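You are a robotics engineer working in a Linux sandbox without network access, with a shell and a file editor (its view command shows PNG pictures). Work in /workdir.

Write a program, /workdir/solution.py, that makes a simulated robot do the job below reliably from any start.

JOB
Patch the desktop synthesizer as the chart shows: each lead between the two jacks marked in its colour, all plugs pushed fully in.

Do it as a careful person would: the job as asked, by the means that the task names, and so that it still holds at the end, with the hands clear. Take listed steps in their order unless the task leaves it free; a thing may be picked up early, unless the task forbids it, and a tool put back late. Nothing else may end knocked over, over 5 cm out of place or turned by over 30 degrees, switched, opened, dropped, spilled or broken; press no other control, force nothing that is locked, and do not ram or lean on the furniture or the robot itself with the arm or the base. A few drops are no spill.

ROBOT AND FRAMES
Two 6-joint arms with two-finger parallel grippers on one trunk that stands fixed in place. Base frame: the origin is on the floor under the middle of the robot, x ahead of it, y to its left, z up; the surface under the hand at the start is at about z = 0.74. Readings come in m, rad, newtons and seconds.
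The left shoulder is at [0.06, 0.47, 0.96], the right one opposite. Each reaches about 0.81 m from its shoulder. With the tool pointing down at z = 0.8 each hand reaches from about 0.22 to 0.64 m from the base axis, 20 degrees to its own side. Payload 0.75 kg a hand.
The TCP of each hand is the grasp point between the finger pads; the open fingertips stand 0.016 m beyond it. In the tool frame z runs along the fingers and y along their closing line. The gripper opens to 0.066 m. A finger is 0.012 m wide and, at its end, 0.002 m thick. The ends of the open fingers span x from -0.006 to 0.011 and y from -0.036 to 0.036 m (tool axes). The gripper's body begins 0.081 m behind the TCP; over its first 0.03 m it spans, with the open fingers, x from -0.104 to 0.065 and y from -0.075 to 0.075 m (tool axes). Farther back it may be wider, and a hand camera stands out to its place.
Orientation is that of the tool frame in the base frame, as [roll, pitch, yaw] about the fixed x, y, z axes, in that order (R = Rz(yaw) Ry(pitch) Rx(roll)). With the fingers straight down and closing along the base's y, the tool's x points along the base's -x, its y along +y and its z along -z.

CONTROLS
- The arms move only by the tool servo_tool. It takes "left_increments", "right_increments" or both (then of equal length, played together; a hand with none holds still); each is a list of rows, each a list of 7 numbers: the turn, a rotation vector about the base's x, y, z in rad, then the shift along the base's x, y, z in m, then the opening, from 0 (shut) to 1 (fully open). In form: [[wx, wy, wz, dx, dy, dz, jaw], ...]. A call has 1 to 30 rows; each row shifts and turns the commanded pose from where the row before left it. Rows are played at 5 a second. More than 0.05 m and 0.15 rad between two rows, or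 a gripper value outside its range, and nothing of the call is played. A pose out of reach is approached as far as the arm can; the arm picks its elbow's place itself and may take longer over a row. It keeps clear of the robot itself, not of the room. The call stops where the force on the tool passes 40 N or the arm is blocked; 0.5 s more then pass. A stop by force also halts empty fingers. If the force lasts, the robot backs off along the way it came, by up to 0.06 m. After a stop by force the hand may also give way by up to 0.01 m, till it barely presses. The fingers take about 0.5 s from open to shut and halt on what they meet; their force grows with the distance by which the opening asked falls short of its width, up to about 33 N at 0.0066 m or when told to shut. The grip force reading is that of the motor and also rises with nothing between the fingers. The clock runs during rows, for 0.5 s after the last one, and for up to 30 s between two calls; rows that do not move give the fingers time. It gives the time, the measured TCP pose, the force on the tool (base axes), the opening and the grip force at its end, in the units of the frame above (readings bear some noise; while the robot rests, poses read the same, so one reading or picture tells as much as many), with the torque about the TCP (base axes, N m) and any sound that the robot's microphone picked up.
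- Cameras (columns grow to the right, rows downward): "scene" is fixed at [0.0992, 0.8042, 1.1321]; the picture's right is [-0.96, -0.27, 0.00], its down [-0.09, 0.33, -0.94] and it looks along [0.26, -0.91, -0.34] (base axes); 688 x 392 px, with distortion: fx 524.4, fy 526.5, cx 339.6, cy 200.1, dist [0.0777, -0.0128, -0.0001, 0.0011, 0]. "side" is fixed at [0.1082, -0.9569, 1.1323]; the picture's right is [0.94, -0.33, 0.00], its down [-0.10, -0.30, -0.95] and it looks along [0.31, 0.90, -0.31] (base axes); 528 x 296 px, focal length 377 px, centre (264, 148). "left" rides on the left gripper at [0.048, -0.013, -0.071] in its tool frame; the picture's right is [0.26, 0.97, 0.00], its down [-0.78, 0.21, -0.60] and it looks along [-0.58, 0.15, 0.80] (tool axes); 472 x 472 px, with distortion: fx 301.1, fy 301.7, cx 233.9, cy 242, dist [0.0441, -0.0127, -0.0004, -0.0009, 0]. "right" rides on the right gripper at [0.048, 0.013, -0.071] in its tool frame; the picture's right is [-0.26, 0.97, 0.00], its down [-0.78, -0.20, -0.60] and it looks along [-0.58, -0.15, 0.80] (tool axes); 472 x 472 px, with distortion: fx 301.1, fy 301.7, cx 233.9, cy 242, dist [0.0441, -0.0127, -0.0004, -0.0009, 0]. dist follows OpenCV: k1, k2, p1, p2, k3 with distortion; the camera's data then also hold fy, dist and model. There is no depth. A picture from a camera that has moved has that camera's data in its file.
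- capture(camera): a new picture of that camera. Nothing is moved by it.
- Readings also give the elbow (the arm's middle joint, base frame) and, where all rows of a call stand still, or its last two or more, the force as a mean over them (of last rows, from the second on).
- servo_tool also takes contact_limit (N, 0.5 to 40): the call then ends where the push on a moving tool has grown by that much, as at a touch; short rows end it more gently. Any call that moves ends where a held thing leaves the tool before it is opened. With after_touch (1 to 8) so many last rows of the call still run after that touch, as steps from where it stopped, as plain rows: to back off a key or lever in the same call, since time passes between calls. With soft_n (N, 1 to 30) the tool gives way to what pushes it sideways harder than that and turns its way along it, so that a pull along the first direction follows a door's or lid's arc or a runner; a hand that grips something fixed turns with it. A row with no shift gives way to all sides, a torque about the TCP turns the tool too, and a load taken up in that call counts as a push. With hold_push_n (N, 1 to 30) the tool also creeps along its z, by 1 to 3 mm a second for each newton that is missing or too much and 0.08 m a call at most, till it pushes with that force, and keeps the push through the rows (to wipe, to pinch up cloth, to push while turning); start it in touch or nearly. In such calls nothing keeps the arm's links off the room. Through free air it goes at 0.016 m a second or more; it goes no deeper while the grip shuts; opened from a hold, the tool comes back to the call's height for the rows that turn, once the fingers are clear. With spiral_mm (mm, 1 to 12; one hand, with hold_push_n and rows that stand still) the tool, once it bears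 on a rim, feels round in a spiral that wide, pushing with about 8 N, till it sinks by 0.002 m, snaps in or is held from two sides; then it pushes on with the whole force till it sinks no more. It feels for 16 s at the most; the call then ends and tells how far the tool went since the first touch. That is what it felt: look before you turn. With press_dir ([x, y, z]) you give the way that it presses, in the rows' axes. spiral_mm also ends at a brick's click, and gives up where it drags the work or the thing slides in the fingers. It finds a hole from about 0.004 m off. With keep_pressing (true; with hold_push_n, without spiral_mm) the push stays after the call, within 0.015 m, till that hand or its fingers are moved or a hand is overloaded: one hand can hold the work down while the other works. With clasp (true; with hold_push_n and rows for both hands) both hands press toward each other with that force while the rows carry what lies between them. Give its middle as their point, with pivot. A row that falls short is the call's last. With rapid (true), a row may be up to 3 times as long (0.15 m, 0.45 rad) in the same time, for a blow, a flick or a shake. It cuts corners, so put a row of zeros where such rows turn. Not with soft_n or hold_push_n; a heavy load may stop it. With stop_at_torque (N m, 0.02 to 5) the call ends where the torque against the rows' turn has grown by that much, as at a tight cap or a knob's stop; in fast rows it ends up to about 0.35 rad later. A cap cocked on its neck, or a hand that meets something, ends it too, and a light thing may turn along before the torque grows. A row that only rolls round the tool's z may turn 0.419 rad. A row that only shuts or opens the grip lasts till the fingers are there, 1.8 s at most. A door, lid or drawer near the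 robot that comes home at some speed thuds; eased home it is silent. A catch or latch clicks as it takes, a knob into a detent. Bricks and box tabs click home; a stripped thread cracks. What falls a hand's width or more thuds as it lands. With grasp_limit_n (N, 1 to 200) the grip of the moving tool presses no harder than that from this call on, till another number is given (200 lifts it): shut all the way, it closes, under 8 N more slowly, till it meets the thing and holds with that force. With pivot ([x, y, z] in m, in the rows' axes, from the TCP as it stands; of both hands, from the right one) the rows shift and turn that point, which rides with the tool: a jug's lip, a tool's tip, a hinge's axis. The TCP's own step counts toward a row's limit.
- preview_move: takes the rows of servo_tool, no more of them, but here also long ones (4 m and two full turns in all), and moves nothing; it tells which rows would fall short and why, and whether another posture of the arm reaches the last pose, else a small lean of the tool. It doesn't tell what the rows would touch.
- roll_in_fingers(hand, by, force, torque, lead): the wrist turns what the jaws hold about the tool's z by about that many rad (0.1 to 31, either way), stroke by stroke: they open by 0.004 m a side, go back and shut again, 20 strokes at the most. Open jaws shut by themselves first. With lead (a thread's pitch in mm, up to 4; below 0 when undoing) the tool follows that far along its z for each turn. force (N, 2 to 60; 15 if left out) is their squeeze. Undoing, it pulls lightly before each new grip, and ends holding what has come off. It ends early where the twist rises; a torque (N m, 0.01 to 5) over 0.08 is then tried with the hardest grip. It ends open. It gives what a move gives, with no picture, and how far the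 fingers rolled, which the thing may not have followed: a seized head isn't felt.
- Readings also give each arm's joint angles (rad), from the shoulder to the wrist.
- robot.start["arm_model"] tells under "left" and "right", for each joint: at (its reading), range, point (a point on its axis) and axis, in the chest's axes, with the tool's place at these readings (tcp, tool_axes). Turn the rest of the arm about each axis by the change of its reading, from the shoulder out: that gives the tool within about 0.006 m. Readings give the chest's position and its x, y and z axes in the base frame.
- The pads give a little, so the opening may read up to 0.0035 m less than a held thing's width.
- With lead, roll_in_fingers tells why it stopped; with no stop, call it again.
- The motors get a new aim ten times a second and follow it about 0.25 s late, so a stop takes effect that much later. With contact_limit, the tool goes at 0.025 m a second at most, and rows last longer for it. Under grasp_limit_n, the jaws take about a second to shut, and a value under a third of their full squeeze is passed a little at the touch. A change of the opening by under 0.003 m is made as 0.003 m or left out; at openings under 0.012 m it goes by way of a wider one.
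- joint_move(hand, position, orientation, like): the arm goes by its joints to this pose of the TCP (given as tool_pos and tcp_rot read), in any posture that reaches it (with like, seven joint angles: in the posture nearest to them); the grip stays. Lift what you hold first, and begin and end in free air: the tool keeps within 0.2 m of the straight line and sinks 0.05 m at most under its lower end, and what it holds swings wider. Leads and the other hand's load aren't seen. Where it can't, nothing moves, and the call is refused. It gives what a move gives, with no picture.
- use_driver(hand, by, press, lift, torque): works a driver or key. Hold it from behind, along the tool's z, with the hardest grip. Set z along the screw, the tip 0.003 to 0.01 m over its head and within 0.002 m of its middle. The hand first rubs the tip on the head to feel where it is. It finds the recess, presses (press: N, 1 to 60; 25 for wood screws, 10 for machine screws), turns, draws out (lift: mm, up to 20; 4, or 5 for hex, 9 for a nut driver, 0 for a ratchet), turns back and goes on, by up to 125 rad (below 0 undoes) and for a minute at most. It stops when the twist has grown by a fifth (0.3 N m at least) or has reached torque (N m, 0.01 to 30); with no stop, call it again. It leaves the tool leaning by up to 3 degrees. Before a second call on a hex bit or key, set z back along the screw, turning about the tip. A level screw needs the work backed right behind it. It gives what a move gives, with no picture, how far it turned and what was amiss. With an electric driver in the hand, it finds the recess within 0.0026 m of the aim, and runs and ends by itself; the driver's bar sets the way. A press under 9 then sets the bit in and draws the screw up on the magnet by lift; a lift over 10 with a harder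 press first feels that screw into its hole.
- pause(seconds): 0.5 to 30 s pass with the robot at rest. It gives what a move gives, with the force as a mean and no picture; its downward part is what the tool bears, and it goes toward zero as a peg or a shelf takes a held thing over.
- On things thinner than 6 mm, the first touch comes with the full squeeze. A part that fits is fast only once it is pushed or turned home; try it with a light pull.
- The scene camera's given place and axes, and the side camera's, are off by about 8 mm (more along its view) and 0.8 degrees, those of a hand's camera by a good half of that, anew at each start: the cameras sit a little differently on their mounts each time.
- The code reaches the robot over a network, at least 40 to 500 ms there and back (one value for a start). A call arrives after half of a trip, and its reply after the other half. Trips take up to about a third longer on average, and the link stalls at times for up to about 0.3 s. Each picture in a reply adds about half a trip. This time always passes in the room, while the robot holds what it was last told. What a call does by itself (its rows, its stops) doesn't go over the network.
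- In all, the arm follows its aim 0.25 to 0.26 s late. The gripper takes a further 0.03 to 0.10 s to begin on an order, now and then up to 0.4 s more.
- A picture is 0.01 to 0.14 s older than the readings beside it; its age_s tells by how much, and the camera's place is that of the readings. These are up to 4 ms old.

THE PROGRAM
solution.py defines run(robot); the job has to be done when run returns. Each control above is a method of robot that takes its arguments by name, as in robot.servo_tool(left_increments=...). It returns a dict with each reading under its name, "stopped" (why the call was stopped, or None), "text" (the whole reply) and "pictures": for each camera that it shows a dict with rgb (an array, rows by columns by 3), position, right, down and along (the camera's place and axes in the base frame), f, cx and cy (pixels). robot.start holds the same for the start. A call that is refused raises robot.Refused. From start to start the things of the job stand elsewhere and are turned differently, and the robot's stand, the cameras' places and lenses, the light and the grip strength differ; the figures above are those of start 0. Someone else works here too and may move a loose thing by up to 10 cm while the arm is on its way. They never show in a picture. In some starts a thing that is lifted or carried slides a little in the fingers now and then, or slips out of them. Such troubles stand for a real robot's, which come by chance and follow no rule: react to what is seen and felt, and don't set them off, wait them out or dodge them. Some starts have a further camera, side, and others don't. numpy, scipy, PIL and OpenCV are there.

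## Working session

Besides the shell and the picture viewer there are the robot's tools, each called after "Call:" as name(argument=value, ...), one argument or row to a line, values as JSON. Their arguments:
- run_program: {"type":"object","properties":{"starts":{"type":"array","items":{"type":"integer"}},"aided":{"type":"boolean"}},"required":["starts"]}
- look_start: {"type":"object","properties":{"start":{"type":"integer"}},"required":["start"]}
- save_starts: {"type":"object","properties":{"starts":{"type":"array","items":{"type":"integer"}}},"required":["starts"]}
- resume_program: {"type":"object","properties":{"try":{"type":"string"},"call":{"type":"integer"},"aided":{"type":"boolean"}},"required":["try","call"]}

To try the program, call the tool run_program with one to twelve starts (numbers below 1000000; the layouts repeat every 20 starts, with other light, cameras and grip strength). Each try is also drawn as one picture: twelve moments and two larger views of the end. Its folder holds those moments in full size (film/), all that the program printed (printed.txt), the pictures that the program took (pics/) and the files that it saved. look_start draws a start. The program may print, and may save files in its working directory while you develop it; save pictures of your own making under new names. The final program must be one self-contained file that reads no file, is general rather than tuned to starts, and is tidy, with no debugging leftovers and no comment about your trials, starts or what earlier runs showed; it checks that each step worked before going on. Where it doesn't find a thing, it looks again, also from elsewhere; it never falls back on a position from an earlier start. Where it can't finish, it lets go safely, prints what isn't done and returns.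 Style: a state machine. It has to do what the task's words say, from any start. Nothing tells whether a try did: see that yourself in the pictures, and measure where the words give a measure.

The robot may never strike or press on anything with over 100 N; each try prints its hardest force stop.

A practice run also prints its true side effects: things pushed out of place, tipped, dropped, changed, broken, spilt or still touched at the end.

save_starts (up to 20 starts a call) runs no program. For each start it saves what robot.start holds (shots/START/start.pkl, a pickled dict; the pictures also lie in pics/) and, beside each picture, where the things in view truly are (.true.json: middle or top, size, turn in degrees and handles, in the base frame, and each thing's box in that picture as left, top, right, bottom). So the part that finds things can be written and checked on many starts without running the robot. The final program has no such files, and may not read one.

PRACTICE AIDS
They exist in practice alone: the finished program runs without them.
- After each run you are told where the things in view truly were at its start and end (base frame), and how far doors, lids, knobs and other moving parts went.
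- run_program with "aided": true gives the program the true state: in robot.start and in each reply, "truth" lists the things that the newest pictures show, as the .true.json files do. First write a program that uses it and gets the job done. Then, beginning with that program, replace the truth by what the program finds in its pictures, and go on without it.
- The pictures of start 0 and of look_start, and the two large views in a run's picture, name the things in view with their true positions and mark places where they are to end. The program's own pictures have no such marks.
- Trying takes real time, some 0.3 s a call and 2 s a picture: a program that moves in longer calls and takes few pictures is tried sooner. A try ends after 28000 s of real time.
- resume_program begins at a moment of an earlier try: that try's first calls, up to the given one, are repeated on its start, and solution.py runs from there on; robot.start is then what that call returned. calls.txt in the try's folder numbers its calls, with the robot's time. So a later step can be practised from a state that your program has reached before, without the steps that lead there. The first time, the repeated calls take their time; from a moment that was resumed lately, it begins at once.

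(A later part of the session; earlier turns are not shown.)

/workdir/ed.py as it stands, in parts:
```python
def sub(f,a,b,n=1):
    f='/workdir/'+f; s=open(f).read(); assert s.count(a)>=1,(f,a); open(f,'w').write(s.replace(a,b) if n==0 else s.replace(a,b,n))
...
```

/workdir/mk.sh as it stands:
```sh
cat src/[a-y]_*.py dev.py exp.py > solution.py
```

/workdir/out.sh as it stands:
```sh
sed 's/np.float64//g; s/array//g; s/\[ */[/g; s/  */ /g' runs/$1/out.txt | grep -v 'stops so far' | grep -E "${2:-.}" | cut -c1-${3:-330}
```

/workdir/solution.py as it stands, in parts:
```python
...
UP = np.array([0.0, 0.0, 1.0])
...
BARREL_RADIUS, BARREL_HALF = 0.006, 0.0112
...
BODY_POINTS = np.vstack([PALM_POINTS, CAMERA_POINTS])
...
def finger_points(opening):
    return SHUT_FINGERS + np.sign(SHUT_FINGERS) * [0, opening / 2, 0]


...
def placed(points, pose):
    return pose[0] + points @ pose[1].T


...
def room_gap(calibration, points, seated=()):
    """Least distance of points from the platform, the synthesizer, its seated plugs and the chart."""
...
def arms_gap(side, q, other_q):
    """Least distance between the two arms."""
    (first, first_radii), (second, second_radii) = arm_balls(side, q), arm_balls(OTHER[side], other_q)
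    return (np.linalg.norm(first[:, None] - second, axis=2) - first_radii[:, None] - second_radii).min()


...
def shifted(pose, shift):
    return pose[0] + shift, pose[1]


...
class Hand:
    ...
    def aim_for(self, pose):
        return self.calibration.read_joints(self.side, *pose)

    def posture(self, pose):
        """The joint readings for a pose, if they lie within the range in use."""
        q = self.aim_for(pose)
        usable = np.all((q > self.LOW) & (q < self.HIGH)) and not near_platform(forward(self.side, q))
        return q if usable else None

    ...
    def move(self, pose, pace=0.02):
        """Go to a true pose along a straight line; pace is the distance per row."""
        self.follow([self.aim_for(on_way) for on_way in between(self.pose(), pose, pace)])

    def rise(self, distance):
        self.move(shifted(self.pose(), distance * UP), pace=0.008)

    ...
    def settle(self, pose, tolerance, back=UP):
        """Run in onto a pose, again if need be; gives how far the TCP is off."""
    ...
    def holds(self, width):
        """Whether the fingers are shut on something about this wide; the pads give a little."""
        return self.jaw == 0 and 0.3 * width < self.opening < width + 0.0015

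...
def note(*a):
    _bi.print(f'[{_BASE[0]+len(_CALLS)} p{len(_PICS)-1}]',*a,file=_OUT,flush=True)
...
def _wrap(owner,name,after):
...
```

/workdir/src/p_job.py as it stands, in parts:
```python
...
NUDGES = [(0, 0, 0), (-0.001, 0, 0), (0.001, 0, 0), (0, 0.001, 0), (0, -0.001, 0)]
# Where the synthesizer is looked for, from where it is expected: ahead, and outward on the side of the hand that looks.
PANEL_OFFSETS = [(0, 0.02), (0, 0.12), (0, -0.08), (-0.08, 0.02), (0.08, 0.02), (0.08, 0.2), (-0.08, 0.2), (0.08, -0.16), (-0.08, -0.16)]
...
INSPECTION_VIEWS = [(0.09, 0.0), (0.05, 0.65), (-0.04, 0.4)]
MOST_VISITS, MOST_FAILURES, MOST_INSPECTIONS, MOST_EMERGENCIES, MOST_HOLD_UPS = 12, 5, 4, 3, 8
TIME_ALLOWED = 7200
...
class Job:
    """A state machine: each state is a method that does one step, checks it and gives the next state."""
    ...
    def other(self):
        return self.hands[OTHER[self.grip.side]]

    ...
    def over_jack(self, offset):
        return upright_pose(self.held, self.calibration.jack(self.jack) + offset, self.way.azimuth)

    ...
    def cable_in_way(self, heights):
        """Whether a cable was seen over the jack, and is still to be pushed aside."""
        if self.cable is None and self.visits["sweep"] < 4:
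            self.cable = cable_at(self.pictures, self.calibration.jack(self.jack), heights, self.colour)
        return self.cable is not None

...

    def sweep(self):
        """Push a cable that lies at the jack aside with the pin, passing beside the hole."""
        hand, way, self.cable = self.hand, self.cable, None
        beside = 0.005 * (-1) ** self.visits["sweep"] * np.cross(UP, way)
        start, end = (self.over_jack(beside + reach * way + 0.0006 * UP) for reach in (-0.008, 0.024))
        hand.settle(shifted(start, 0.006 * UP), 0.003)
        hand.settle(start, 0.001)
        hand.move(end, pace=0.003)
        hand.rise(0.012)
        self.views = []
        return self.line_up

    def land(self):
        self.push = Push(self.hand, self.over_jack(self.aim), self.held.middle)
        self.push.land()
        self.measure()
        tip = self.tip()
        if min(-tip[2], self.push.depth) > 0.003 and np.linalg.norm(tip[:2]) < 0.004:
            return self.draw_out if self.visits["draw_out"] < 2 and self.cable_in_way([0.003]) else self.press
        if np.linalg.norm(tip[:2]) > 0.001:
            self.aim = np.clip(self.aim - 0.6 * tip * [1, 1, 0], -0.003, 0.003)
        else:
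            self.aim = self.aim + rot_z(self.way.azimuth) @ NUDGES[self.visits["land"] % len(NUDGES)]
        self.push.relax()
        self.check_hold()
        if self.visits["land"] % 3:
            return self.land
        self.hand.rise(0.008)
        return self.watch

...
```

View /workdir/v/a.png

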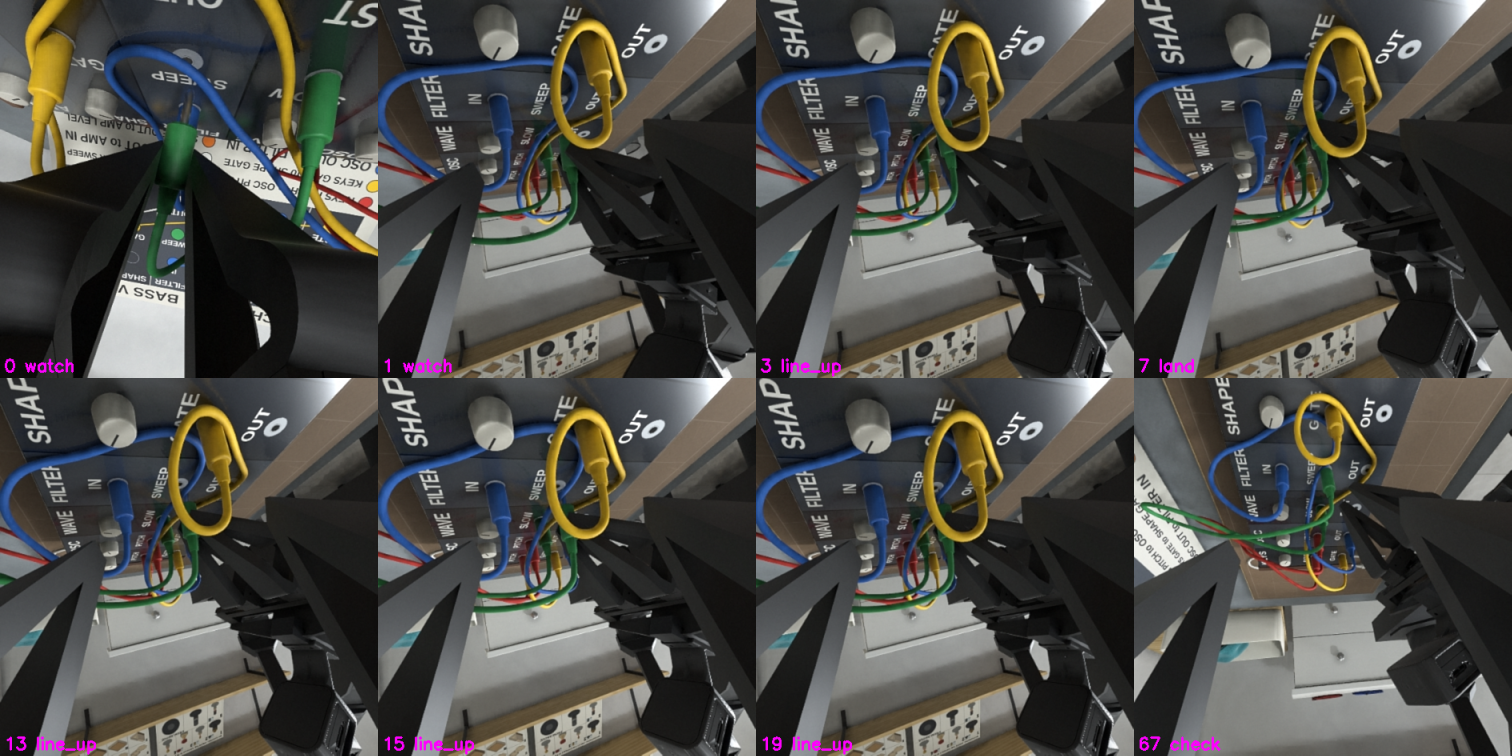

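View /workdir/runs/032_start63/film.png

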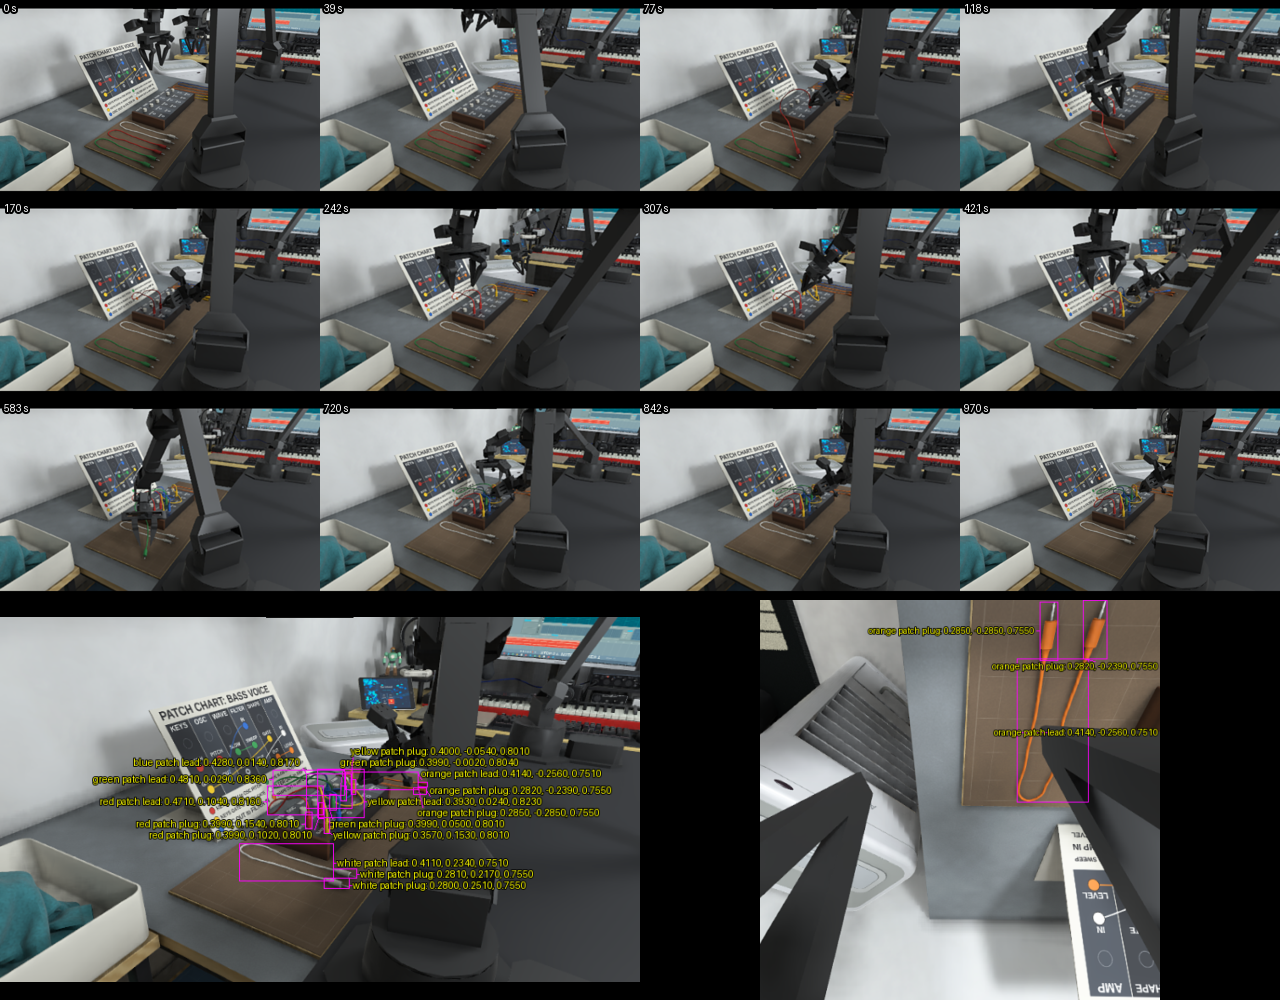

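```bash
cd /workdir; cat src/k_room.py; sed -n 1,140p src/n_plan.py; grep -n "KNOB" src/*.py
```

```text
# --------------------------------------------------------------------------
# Keeping clear of things
# --------------------------------------------------------------------------

PLATFORM_LOW, PLATFORM_HIGH = np.array([-1.0, -1.0, 0.0]), np.array([0.168, 1.0, 0.838])
DESK_LOW, DESK_HIGH = np.array([-0.205, -0.44, -0.1]), np.array([0.16, 0.44, 0.1])
CASE_LOW, CASE_HIGH = np.array([-0.064, -0.166, -0.1]), np.array([0.086, 0.166, 0.0])
CHART_LOW, CHART_HIGH = np.array([-0.16, -0.21, -0.1]), np.array([0.125, 0.21, 0.005])
KNOB_RADIUS, KNOB_HEIGHT = 0.009, 0.016
SEATED_HEIGHT = 0.05    # a seated plug with the stiff start of its cable


def box_points(low, high):
    ranges = [np.linspace(a, b, int((b - a) / 0.016) + 2) for a, b in zip(low, high)]
    points = np.stack(np.meshgrid(*ranges), axis=-1).reshape(-1, 3)
    return points[(np.isclose(points, low) | np.isclose(points, high)).any(axis=1)]


# The gripper's body with its wrist, and its two cameras, in tool axes.
PALM_POINTS = np.vstack([box_points((-0.026, -0.075, -0.111), (0.026, 0.075, -0.081)),
                         box_points((-0.03, -0.03, -0.2), (0.03, 0.03, -0.185))])
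CAMERA_POINTS = np.vstack([box_points((0.042, -0.026, -0.097), (0.065, 0.026, -0.076)),
                           box_points((-0.102, -0.023, -0.135), (-0.065, 0.023, -0.096))])
BODY_POINTS = np.vstack([PALM_POINTS, CAMERA_POINTS])
HAND_BALLS = np.array([[0, sign * y, z, radius] for sign in (-1, 1)
                       for y, z, radius in ((0.035, 0.005, 0.012), (0.045, -0.045, 0.02), (0.045, -0.096, 0.035))]
                      + [[-0.075, 0, -0.105, 0.04], [0.048, 0, -0.085, 0.025], [0, 0, -0.15, 0.04], [0, 0, -0.2, 0.04]])


SHUT_FINGERS = np.array([(x, sign * y, TIP_Z - back) for back in np.linspace(0, 0.072, 13) for sign in (-1, 1)
                         for x in (TIP_BACK - BACK_SLOPE * back, TIP_FRONT + FRONT_SLOPE * back)
                         for y in (0.0001 + INNER_SLOPE * back, TIP_THICKNESS + OUTER_SLOPE * back)])


def finger_points(opening):
    return SHUT_FINGERS + np.sign(SHUT_FINGERS) * [0, opening / 2, 0]


OPEN_HAND = np.vstack([BODY_POINTS, finger_points(FULL_OPENING)])


def placed(points, pose):
    return pose[0] + points @ pose[1].T


def box_gap(points, low, high):
    beyond = np.maximum(low - points, points - high)
    return (np.linalg.norm(np.maximum(beyond, 0), axis=1) + np.minimum(beyond.max(axis=1), 0)).min()


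def post_gaps(local, spots, radius, height):
    """Gaps between points in the panel's frame and an upright post at each of the spots."""
    feet = np.reshape([grid_place(spot)[:2] for spot in spots], (-1, 1, 2))
    out = np.linalg.norm(local[:, :2] - feet, axis=2) - radius
    above = local[:, 2] - height
    return np.where(above > 0, np.hypot(np.maximum(out, 0), above), out).min(axis=1)


def room_gap(calibration, points, seated=()):
    """Least distance of points from the platform, the synthesizer, its seated plugs and the chart."""
    local = calibration.to_panel(points)
    return min(box_gap(points, PLATFORM_LOW, PLATFORM_HIGH),
               box_gap(local, CASE_LOW, CASE_HIGH),
               box_gap((local - CHART_MIDDLE) @ rot_y(-CHART_SLOPE), CHART_LOW, CHART_HIGH),
               *post_gaps(local, KNOBS, KNOB_RADIUS, KNOB_HEIGHT),
               *post_gaps(local, seated, BARREL_RADIUS, SEATED_HEIGHT))


def room_below(calibration, pose, seated):
    """How far a hand that holds a plug can go straight down."""
    points, depth = placed(OPEN_HAND, pose), 0.0
    while min(room_gap(calibration, points - depth * UP, seated), points[:, 2].min() - depth - MAT_Z) > 0.04:
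        depth += 0.005
    return depth


def near_platform(pose):
    """Whether the robot itself would hold back from a pose, as it reads it."""
    return any(box_gap(placed(points, pose), PLATFORM_LOW, PLATFORM_HIGH) < margin
               for points, margin in ((PALM_POINTS, 0.015), (CAMERA_POINTS, 0.006), (finger_points(0.03), 0.018)))


def on_desk(calibration, point):
    return point[0] > PLATFORM_HIGH[0] and box_gap(calibration.to_panel([point]), DESK_LOW, DESK_HIGH) < 0


def floor_under(calibration, point):
    """The height of what a thing at this place would lie on."""
    local = calibration.to_panel(point)[:2]
    return PANEL_Z if np.all((local > CASE_LOW[:2]) & (local < CASE_HIGH[:2])) else MAT_Z


def arm_balls(side, q):
    origins, _ = links(side, q)
    forearm = np.linspace(origins[3], origins[2], 6)[1:]
    return np.vstack([placed(HAND_BALLS[:, :3], forward(side, q)), forearm]), np.append(HAND_BALLS[:, 3], [0.035] * 5)


def arms_gap(side, q, other_q):
    """Least distance between the two arms."""
    (first, first_radii), (second, second_radii) = arm_balls(side, q), arm_balls(OTHER[side], other_q)
    return (np.linalg.norm(first[:, None] - second, axis=2) - first_radii[:, None] - second_radii).min()


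# --------------------------------------------------------------------------
# Choosing grips, ways in and the order of work
# --------------------------------------------------------------------------

# at: where along the plug the fingers close; swing: the angle from the fingers to its axis, toward the camera.
Grip = namedtuple("Grip", "side at swing twist")
WayIn = namedtuple("WayIn", "side azimuth cost blockers")

ON_BARREL, ON_PIN = -0.005, 0.021
PICK_OPENING, RELEASE_OPENING = 0.03, 0.022
# With this swing a plug can be taken from the mat, the hand leaning over its cable, and be put in upright.
SWING = 0.86
PASSING_COST = 2.5


def held_with(grip, colour=None):
    """The plug in tool axes, as a grip is meant to hold it."""
    axis = np.array([np.sin(grip.swing), 0.0, np.cos(grip.swing)])
    return Plug(colour, PAD - grip.at * axis, axis)


def swing_of(held):
    return np.arctan2(held.axis[0], held.axis[2])


def gripped_width(grip):
    return 2 * (PIN_RADIUS if grip.at == ON_PIN else BARREL_RADIUS)


def pose_on(plug, grip, roll=0.0, level=None):
    """Tool pose of a grip on a plug; the closing line is rolled about the plug from a given one, or from level."""
    axis = rot_z(grip.twist) @ plug.axis
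    closing = turn(roll * axis) @ (np.sign(grip.swing) * unit(np.cross(axis, UP)) if level is None else level)
    rot = np.column_stack([np.cross(closing, axis), closing, axis]) @ rot_y(-grip.swing)
    return plug.middle + grip.at * plug.axis - rot @ PAD, rot


def pick_pose(calibration, plug, grip):
    """Tool pose of a grip on a lying plug, with the fingertips just clear of what it lies on."""
    pose = pose_on(plug, grip)
    lowest = placed(finger_points(PICK_OPENING), pose)[:, 2].min()
    return shifted(pose, max(0.0, floor_under(calibration, plug.middle) + 0.001 - lowest) * UP)


def pick_cost(hand, plug, grip, seated):
    """How awkward it is to take or lay a plug with this grip; infinite if it can't be done."""
    pose = pick_pose(hand.calibration, plug, grip)
    q = hand.posture(pose)
    if q is None or hand.posture(shifted(pose, 0.03 * UP)) is None:
        return np.inf
    body = placed(BODY_POINTS, pose)
    body = min(room_gap(hand.calibration, body, seated), body[:, 2].min() - MAT_Z)
    fingers = room_gap(hand.calibration, placed(finger_points(PICK_OPENING), shifted(pose, 0.008 * UP)), seated)
    if body < 0.006 or fingers < 0.002:
        return np.inf
    return hand.strain(q) + np.exp((0.006 - body) / 0.006) + np.exp((0.002 - fingers) / 0.005) + 20 * grip.twist ** 2


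def is_ready(grip, side):
    """Whether a plug held with this grip can be put in by the hand of this side."""
    return grip[:3] == (side, ON_BARREL, SWING)


def is_passed(grip, side):
    """Whether it gets there from hand to hand: that hand always takes the barrel, the other one the pin."""
    return not is_ready(grip, side) and (grip.side == side) == (grip.at == ON_BARREL)


def grip_choices(hands, plug, side, seated):
    """The grips by which a lying plug can come to be put in by the hand of this side, each with its cost."""
    other = OTHER[side]
    choices = [(0.0, Grip(side, ON_BARREL, SWING, twist)) for twist in (0.0, 0.12, -0.12, 0.24, -0.24)]
    for sign in (1, -1):
        choices += [(PASSING_COST + abs(swing - 1.85), Grip(other, ON_PIN, sign * swing, 0.0)) for swing in (1.57, 1.85, 2.15)]
        for swing in (0.95, 1.25, 1.57, 1.9):
            choices += [(2 * PASSING_COST + abs(swing - 1.25), Grip(side, ON_BARREL, sign * swing, 0.0)),
                        (4 * PASSING_COST + abs(swing - 1.25), Grip(other, ON_BARREL, sign * swing, 0.0))]
    choices = [(cost + pick_cost(hands[grip.side], plug, grip, seated), grip) for cost, grip in choices]
    return [(cost, grip) for cost, grip in choices if cost < np.inf]


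def upright_pose(held, tip, azimuth):
    """Tool pose that has a held plug upright, with its pin's tip at a place."""
    rot = leaning(azimuth, swing_of(held))
    return tip - rot @ (held.middle + PIN_TIP * held.axis), rot


def ways_in(hand, jack, held):
    """Every way for a hand to bring a plug into a jack, with the jacks whose plugs would be in the way."""
    ways, calibration = [], hand.calibration
    for azimuth in INWARD[hand.side] * np.arange(-0.6, 2.0, 0.1):
        home = upright_pose(held, calibration.jack(jack) - HOME_DEPTH * UP, azimuth)
        postures = [hand.posture(pose) for pose in (home, shifted(home, 0.04 * UP))]
        if any(q is None for q in postures) or near_platform(drawn_back(home, 0.025)):
            continue
        body, fingers = placed(BODY_POINTS, home), placed(finger_points(RELEASE_OPENING), home)
        gap = room_gap(calibration, body)
        if gap < 0.005 or room_gap(calibration, fingers) < 0.002:
            continue
        between_fingers = placed(SHUT_FINGERS * [1, 0, 1], home)
        gaps = post_gaps(calibration.to_panel(np.vstack([body, fingers, between_fingers])), JACKS, BARREL_RADIUS, SEATED_HEIGHT)
        blockers = {other: 3 * np.exp((0.003 - gap) / 0.003) for other, gap in zip(JACKS, gaps) if other != jack}
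        bend = min(q[4] for q in postures)
        cost = 2 * hand.strain(postures[0]) + ((bend - 0.6) / 0.4) ** 2 + np.exp((0.005 - gap) / 0.006) + 0.6 * abs(azimuth)
        ways.append(WayIn(hand.side, azimuth, cost, blockers))
    return ways


def next_jack(calibration, ways, patch, seated, lying):
    """The jack to fill next, so that the whole rest of the job goes most easily.

    ways holds the ways into each jack that is still to be filled. A lead that is begun is best
    finished at once, and leads that lie nearer the synthesizer are best taken before those beyond.
    """
    jacks = list(ways)
    stages = np.arange(2 ** len(jacks))
    filled = {jack: np.full(len(stages), jack in seated) for jack in patch}
    filled.update({jack: (stages >> k) % 2 == 1 for k, jack in enumerate(jacks)})
    ends_in = {colour: sum(1 * filled[jack] for jack in patch if patch[jack] == colour) for colour in COLOURS}
    across = {colour: np.mean([calibration.to_panel(plug.middle)[1] for plug in plugs]) for colour, plugs in lying.items() if plugs}
    costs = []
    for jack in jacks:
        colour = patch[jack]
        cost = np.min([way.cost + sum(way.blockers[other] * filled[other] for other in patch if other != jack)
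                       for way in ways[jack]], axis=0)
        for other in set(COLOURS) - {colour}:
            cost += 1.0 * (ends_in[other] == 1)
            if colour in across and other in across and 0 < across[other] / across[colour] < 1:
                cost += 0.3 * (ends_in[other] == 0)
        if colour in across:
            cost += 1.0 * (ends_in[colour] == 0) * abs(across[colour] - grid_place(jack)[1])
        costs.append(cost)
    rest = np.zeros(len(stages))
    for stage in stages[-2::-1]:
        totals = [np.inf if stage >> k & 1 else cost[stage] + rest[stage | 1 << k] for k, cost in enumerate(costs)]
        rest[stage] = min(totals)
    return jacks[int(np.argmin(totals))]

src/a_geom.py:27:KNOBS = [(column, 0) for column in range(6) if column != 3]
src/k_room.py:11:KNOB_RADIUS, KNOB_HEIGHT = 0.009, 0.016
src/k_room.py:67:               *post_gaps(local, KNOBS, KNOB_RADIUS, KNOB_HEIGHT),
```

```bash
cd /workdir; cat > /tmp/e.py <<'EOF'
from ed import *
f='src/p_job.py'
s=open(f).read()
i=s.index('    def sweep(self):'); j=s.index('    def land(self):')
s=s[:i]+'''    def sweep(self):
        """Push a cable that lies at the jack aside with the pin, passing beside the hole."""
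        hand, way, self.cable = self.hand, self.cable, None
        first, last = SWEEPS[self.visits["sweep"] - 1]
        beside = 0.005 * (-1) ** self.visits["sweep"] * np.cross(UP, way) + 0.0006 * UP
        reaches = [first, *np.linspace(np.sign(last) * SHORTEST_SWEEP, last, 8)]
        start, end, *farther = (self.over_jack(beside + reach * way) for reach in reaches)
        hand.settle(shifted(start, 0.006 * UP), 0.003)
        hand.settle(start, 0.001)
        hand.move([end, *itertools.takewhile(self.has_room, farther)][-1], pace=0.003)
        hand.rise(0.012)
        self.views = []
        return self.line_up

    def has_room(self, pose):
        """Whether the hand can be at a pose low over the panel, with the plug that it holds."""
        hand = placed(np.vstack([BODY_POINTS, finger_points(self.hand.opening)]), pose)
        barrel = placed(self.held.middle + np.outer([-BARREL_HALF, BARREL_HALF], self.held.axis), pose)
        gap = min(room_gap(self.calibration, hand, self.seated), room_gap(self.calibration, barrel, self.seated) - BARREL_RADIUS)
        q = self.hand.posture(pose)
        return q is not None and gap > 0.002 and arms_gap(self.hand.side, q, self.other.joints) > 0

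'''+s[j:]
open(f,'w').write(s)
sub(f,'''self.visits["sweep"] < 4:''','''self.visits["sweep"] < len(SWEEPS):''')
sub(f,'''# Where the synthesizer is looked for''','''# From where to where the pin goes to push a cable off a jack: ever farther if it springs back, and the other way too.
SHORTEST_SWEEP = 0.024
SWEEPS = [(-0.008, SHORTEST_SWEEP), (-0.008, 0.055), (0.016, -0.055), (-0.008, 0.07), (0.016, -0.07)]
# Where the synthesizer is looked for''')
sub(f,'= 12, 5, 4, 3, 8','= 14, 5, 4, 3, 8')
EOF
PYTHONPATH=. python /tmp/e.py; cat > exp.py <<'EOF'

RESUME=('030_start63',94)
_wrap(Job,'has_room',lambda r,j,p: note('  room',r,round(arms_gap(j.hand.side,j.hand.aim_for(p),j.other.joints),3)))
def HALT(job,name):
    return name in('choose','take_again') and (3,1) in job.seated
EOF
sh mk.sh; python -c "import ast;ast.parse(open('solution.py').read())"; grep -n "arms_gap" src/*.py
```

```text
src/k_room.py:101:def arms_gap(side, q, other_q):
src/n_plan.py:251:        apart = arms_gap(watcher.side, q, holder_q)
src/p_job.py:439:        return q is not None and gap > 0.002 and arms_gap(self.hand.side, q, self.other.joints) > 0
```

Call:
resume_program(
  try="030_start63",
  call=349,
  aided=true,
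)

```text
start 63: the program ran to its end; ended at 665 s after 52 calls; force stops 0; side effects: none; picture: runs/033_start63/film.png
truly, at the start (base frame, m): green patch lead middle [0.411, 0.374, 0.751]; green patch plug middle [0.28, 0.391, 0.755], turned -90.0 degrees; green patch plug middle [0.28, 0.356, 0.755], turned -90.0 degrees; red patch lead middle [0.411, 0.304, 0.751]; red patch plug middle [0.28, 0.321, 0.755], turned -90.0 degrees; red patch plug middle [0.28, 0.286, 0.755], turned -90.0 degrees; white patch lead middle [0.411, 0.234, 0.751]; white patch plug middle [0.28, 0.251, 0.755], turned -90.0 degrees; white patch plug middle [0.281, 0.216, 0.755], turned -90.0 degrees; yellow patch lead middle [0.413, -0.186, 0.751]; yellow patch plug middle [0.282, -0.169, 0.755], turned -90.0 degrees; yellow patch plug middle [0.282, -0.204, 0.755], turned -90.0 degrees; orange patch lead middle [0.413, -0.256, 0.751]; orange patch plug middle [0.282, -0.239, 0.755], turned -90.0 degrees; orange patch plug middle [0.282, -0.274, 0.755], turned -90.0 degrees; blue patch lead middle [0.413, -0.326, 0.751]
truly, at the end (base frame, m): green patch lead middle [0.482, 0.029, 0.841]; green patch plug middle [0.399, -0.002, 0.801], turned -149.0 degrees; green patch plug middle [0.399, 0.05, 0.801], turned -87.0 degrees; red patch lead middle [0.471, 0.103, 0.819]; red patch plug middle [0.399, 0.102, 0.801], turned 64.0 degrees; red patch plug middle [0.398, 0.154, 0.801], turned -101.0 degrees; white patch lead middle [0.411, 0.234, 0.751]; white patch plug middle [0.28, 0.251, 0.755], turned -90.0 degrees; white patch plug middle [0.28, 0.217, 0.755], turned -90.0 degrees; yellow patch lead middle [0.393, 0.024, 0.823]; yellow patch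 plug middle [0.356, 0.154, 0.801], turned -158.0 degrees; yellow patch plug middle [0.399, -0.054, 0.801], turned -89.0 degrees; orange patch lead middle [0.414, -0.256, 0.751]; orange patch plug middle [0.282, -0.238, 0.755], turned -90.0 degrees; orange patch plug middle [0.285, -0.285, 0.755], turned -86.0 degrees; blue patch lead middle [0.421, 0.019, 0.818]
```

```bash
cd /workdir; sh out.sh 033_start63 . 200 | grep -v settle
```

```text
[349 p-1] #0 watch az-0.2
[352 p1] meas 1+2- [[42, 36]] 2 tip [-1.7 3.6 13.6] tilt [-5.2 1.4] held 54.4 [-3. -1.2 0.1] T6/5
[352 p1] #1 line_up az-0.2
[356 p3] meas 0-1- [[36, 38], [35, 39]] 4 tip [0.6 -0.6 3.5] tilt [0.4 -0. ] held 53.8 [-3.1 -1.3 0. ] T1/0
[356 p3] cable [-0.99 -0.17 0. ]
[356 p3] #2 sweep 
[360 p3] room True 0.051
[360 p3] room True 0.051
[360 p3] room True 0.051
[360 p3] room True 0.051
[360 p3] room True 0.051
[360 p3] room True 0.051
[360 p3] room True 0.051
[362 p3] #3 line_up az-0.2
[366 p5] meas 0-1- [[41, 40]] 2 tip [2.8 0.4 2.7] tilt [2.3 0.3] held 51.7 [-3.3 -1.8 0.1] T1/2
[366 p5] #4 land 
[372 p7] meas 0-1- [[36, 27], [35, 25]] 4 tip [-0.3 -3.4 1. ] tilt [0.3 -0. ] held 51.6 [-3.3 -2. 0.1] T4/0
[373 p7] push -1.0/2(-0.9,-2.9) -1.0/4(-0.7,-3.0) -1.0/5(-0.6,-3.2) -1.0/6(-0.6,-3.3)
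[373 p7] #5 land 
[382 p9] meas 0-1- [[24, 40], [25, 32]] 6 tip [2.9 0.3 -5.7] tilt [-0.7 -0.8] held 52.5 [-3.2 -1.9 0.1] T4/1
[382 p9] push -0.9/2(1.0,-2.1) -0.7/3(1.7,-2.2) 0.1/4(2.4,-1.5) 0.9/5(3.0,-1.5) 1.6/6(3.3,-1.6) 3.2/7(3.4,-1.4) 5.8/7(3.2,-1.3)
[382 p9] #6 press 
[394 p9] TEXT ['heard: snap']
[395 p9] push 6.2/9(3.2,-1.5) 6.3/11(3.3,-1.6) 6.3/13(3.0,-1.6) 6.8/15(2.9,-1.6) 7.1/17(3.0,-1.7) 7.4/19(3.0,-1.7) 8.4/20(2.7,-1.8) 8.7/22(2.6,-1.8) 8.9/25(2.5,-1.7) 9.1/27(2.5,-1.6) 9.3/29(2.5,-1.6) 
[395 p9] #7 release 
[397 p9] #8 check 
[400 p11] standing (3, 1) 0.2 [48 37] T[0.399, -0.002, 0.801] 1
[401 p11] HALT
[401 p11] END 8 t 665.4 real 252
```

```bash
cd /workdir; cat > exp.py <<'EOF'

RESUME=('030_start63',94)
_wrap(Job,'has_room',lambda r,j,p: note('  room',r,round(arms_gap(j.hand.side,j.hand.aim_for(p),j.other.joints),3)))
_ciw=Job.cable_in_way
def _c(job,heights):
    r=_ciw(job,heights if len(heights)==1 or job.visits['draw_out'] else heights[:1])
    if not r and 0<job.visits['sweep']<3 and len(heights)>1: job.cable=np.array([-0.99,-0.15,0]); note('forced'); return True
    return r
Job.cable_in_way=_c
def HALT(job,name):
    return name in('choose','take_again') and (3,1) in job.seated
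EOF
sh mk.sh
```

```text
(no output)
```

Call:
resume_program(
  try="030_start63",
  call=349,
  aided=true,
)

```text
start 63: the program ran to its end; ended at 786 s after 117 calls; force stops 0; side effects: none; picture: runs/034_start63/film.png
truly, at the start (base frame, m): green patch lead middle [0.411, 0.374, 0.751]; green patch plug middle [0.28, 0.391, 0.755], turned -90.0 degrees; green patch plug middle [0.28, 0.356, 0.755], turned -90.0 degrees; red patch lead middle [0.411, 0.304, 0.751]; red patch plug middle [0.28, 0.321, 0.755], turned -90.0 degrees; red patch plug middle [0.28, 0.286, 0.755], turned -90.0 degrees; white patch lead middle [0.411, 0.234, 0.751]; white patch plug middle [0.28, 0.251, 0.755], turned -90.0 degrees; white patch plug middle [0.281, 0.216, 0.755], turned -90.0 degrees; yellow patch lead middle [0.413, -0.186, 0.751]; yellow patch plug middle [0.282, -0.169, 0.755], turned -90.0 degrees; yellow patch plug middle [0.282, -0.204, 0.755], turned -90.0 degrees; orange patch lead middle [0.413, -0.256, 0.751]; orange patch plug middle [0.282, -0.239, 0.755], turned -90.0 degrees; orange patch plug middle [0.282, -0.274, 0.755], turned -90.0 degrees; blue patch lead middle [0.413, -0.326, 0.751]
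truly, at the end (base frame, m): green patch lead middle [0.482, 0.031, 0.834]; green patch plug middle [0.399, -0.002, 0.801], turned -148.0 degrees; green patch plug middle [0.399, 0.05, 0.801], turned -89.0 degrees; red patch lead middle [0.472, 0.103, 0.82]; red patch plug middle [0.399, 0.102, 0.801], turned 65.0 degrees; red patch plug middle [0.398, 0.154, 0.801], turned -102.0 degrees; white patch lead middle [0.411, 0.234, 0.751]; white patch plug middle [0.28, 0.251, 0.755], turned -90.0 degrees; white patch plug middle [0.28, 0.217, 0.755], turned -90.0 degrees; yellow patch lead middle [0.388, 0.02, 0.821]; yellow patch plug middle [0.356, 0.154, 0.801], turned -159.0 degrees; yellow patch plug middle [0.399, -0.054, 0.801], turned -90.0 degrees; orange patch lead middle [0.414, -0.256, 0.752]; orange patch plug middle [0.282, -0.239, 0.755], turned -90.0 degrees; orange patch plug middle [0.285, -0.285, 0.755], turned -86.0 degrees; blue patch lead middle [0.411, 0.014, 0.818]
```

```bash
cd /workdir; sh out.sh 034_start63 . 200 | grep -v settle
```

```text
[349 p-1] #0 watch az-0.2
[352 p1] meas 1+2- [[42, 36]] 2 tip [-1.9 3.6 13.7] tilt [-5.5 1.4] held 54.6 [-3. -1.2 0. ] T6/6
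[352 p1] #1 line_up az-0.2
[356 p3] meas 0-1- [[38, 39], [37, 40]] 4 tip [0.2 -0.4 4. ] tilt [0.5 0.1] held 54.1 [-3. -1.4 0. ] T1/1
[356 p3] #2 land 
[364 p5] meas 0-1- [[26, 41], [26, 40]] 6 tip [2.1 0.3 -5.6] tilt [0.4 -0.8] held 53.8 [-3. -1.5 0. ] T1/1
[364 p5] cable [-0.99 -0.11 0. ]
[364 p5] push -0.3/2(0.8,0.3) 0.4/3(1.7,0.3) 1.5/4(1.7,0.5) 2.4/4(1.6,0.6) 3.4/5(1.6,0.2) 5.7/5(1.8,0.7)
[364 p5] #3 draw_out 
[371 p5] push -0.4/-2(-0.3,0.5) -6.1/-2(0.4,-0.0) -10.4/-2(0.5,-0.3) -16.0/-2(0.4,-0.2) -20.1/-3(0.7,-0.3)
[371 p5] #4 carry 
[373 p5] #5 watch az-0.2
[376 p7] meas 0-2- [[38, 43]] 2 tip [-4.4 -0.5 19.9] tilt [-0.2 0.2] held 53.8 [-3. -1. 0.1] T2/0
[376 p7] #6 line_up az-0.2
[382 p9] meas 1+1- [[27, 44], [29, 39]] 4 tip [0.5 -1. 2.5] tilt [-0. -0.2] held 54.1 [-3. -1.3 0.1] T1/0
[382 p9] #7 sweep 
[385 p9] room True 0.05
[385 p9] room True 0.05
[385 p9] room True 0.05
[385 p9] room True 0.05
[385 p9] room True 0.05
[385 p9] room True 0.05
[385 p9] room True 0.05
[387 p9] #8 line_up az-0.2
[391 p11] meas 0-1- [[39, 47]] 2 tip [0.5 0.7 3.3] tilt [1.3 0.2] held 52.8 [-3.1 -1.5 0.1] T1/1
[391 p11] forced
[391 p11] #9 sweep 
[395 p11] room True 0.043
[395 p11] room True 0.046
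[395 p11] room True 0.048
[395 p11] room True 0.051
[395 p11] room True 0.054
[395 p11] room True 0.057
[395 p11] room True 0.06
[397 p11] #10 line_up az-0.2
[398 p11] #11 carry 
[400 p11] #12 watch az-0.2
[403 p13] meas 1+2- [[35, 36]] 2 tip [1.1 -0.5 20.4] tilt [0.4 -0.3] held 52.1 [-3.2 -1.8 0.1] T3/0
[403 p13] #13 line_up az-0.2
[408 p15] meas 0-1- [[41, 39], [43, 36]] 4 tip [-0.5 0.1 2.9] tilt [-1.3 -0.1] held 53.6 [-3.1 -1.6 0.1] T3/1
[408 p15] forced
[408 p15] #14 sweep 
[412 p15] room True 0.033
[412 p15] room False 0.031
[414 p15] #15 line_up az-0.2
[415 p15] #16 carry 
[417 p15] #17 watch az-0.2
[420 p17] meas 1+2- [[38, 42]] 2 tip [-2.3 -2.1 23.9] tilt [0. 0.] held 54.0 [-2.9 -1.4 0.1] T1/0
[420 p17] #18 line_up az-0.2
[424 p19] meas 0-1- [[38, 41], [36, 36]] 4 tip [0.2 1. 3. ] tilt [0.6 0.1] held 53.5 [-3. -1.6 0.1] T1/1
[424 p19] #19 land 
[430 p21] meas 0-1- [[43, 28], [41, 28]] 6 tip [2. -3.4 1.2] tilt [1.2 -0.3] held 52.7 [-3.1 -1.7 0.1] T2/1
[431 p21] push -1.2/2(0.7,-2.8) -1.2/4(0.9,-2.8) -1.1/5(1.0,-2.9) -1.1/6(1.2,-3.2)
[431 p21] #20 land 
[437 p23] meas 0-1- [[35, 32], [35, 31]] 6 tip [-1.8 -1.7 1.3] tilt [-2.2 -0.5] held 55.1 [-2.9 -1.3 0.1] T3/2
[439 p23] push -1.2/2(0.5,-3.3) -1.1/4(0.7,-3.3) -1.1/5(0.8,-3.4) -1.1/6(0.9,-3.3)
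[439 p23] #21 watch az-0.2
[442 p25] meas 0-1- [[40, 40], [41, 39]] 6 tip [-3.3 -1. 6.9] tilt [-3.3 -0.4] held 55.8 [-3. -1.2 0.1] T3/3
[442 p25] #22 line_up az-0.2
[447 p27] meas 0-1- [[29, 43], [28, 42]] 6 tip [0.2 3.3 3. ] tilt [0. -0.1] held 55.8 [-2.9 -1.2 0. ] T0/0
[447 p27] #23 land 
[455 p29] meas 0-1- [[26, 36], [26, 33]] 6 tip [0.8 0.2 -6. ] tilt [0.1 -0.3] held 55.8 [-2.9 -1.3 0.1] T1/0
[455 p29] push 0.4/1(0.7,-2.6) 0.7/3(0.8,-2.7) 1.0/4(0.4,-2.6) 2.2/5(0.5,-2.7) 3.3/5(0.6,-2.6) 6.1/5(0.9,-2.7)
[455 p29] #24 press 
[459 p29] TEXT ['heard: snap']
[460 p29] push 7.3/7(0.9,-3.0) 7.7/9(1.0,-3.1) 8.4/10(0.8,-3.0) 12.6/10(0.7,-2.7)!
[460 p29] #25 release 
[462 p29] #26 check 
[465 p31] standing (3, 1) 1.9 [43 39] T[0.399, -0.002, 0.801] 1
[466 p31] HALT
[466 p31] END 8 t 786.1 real 709
```

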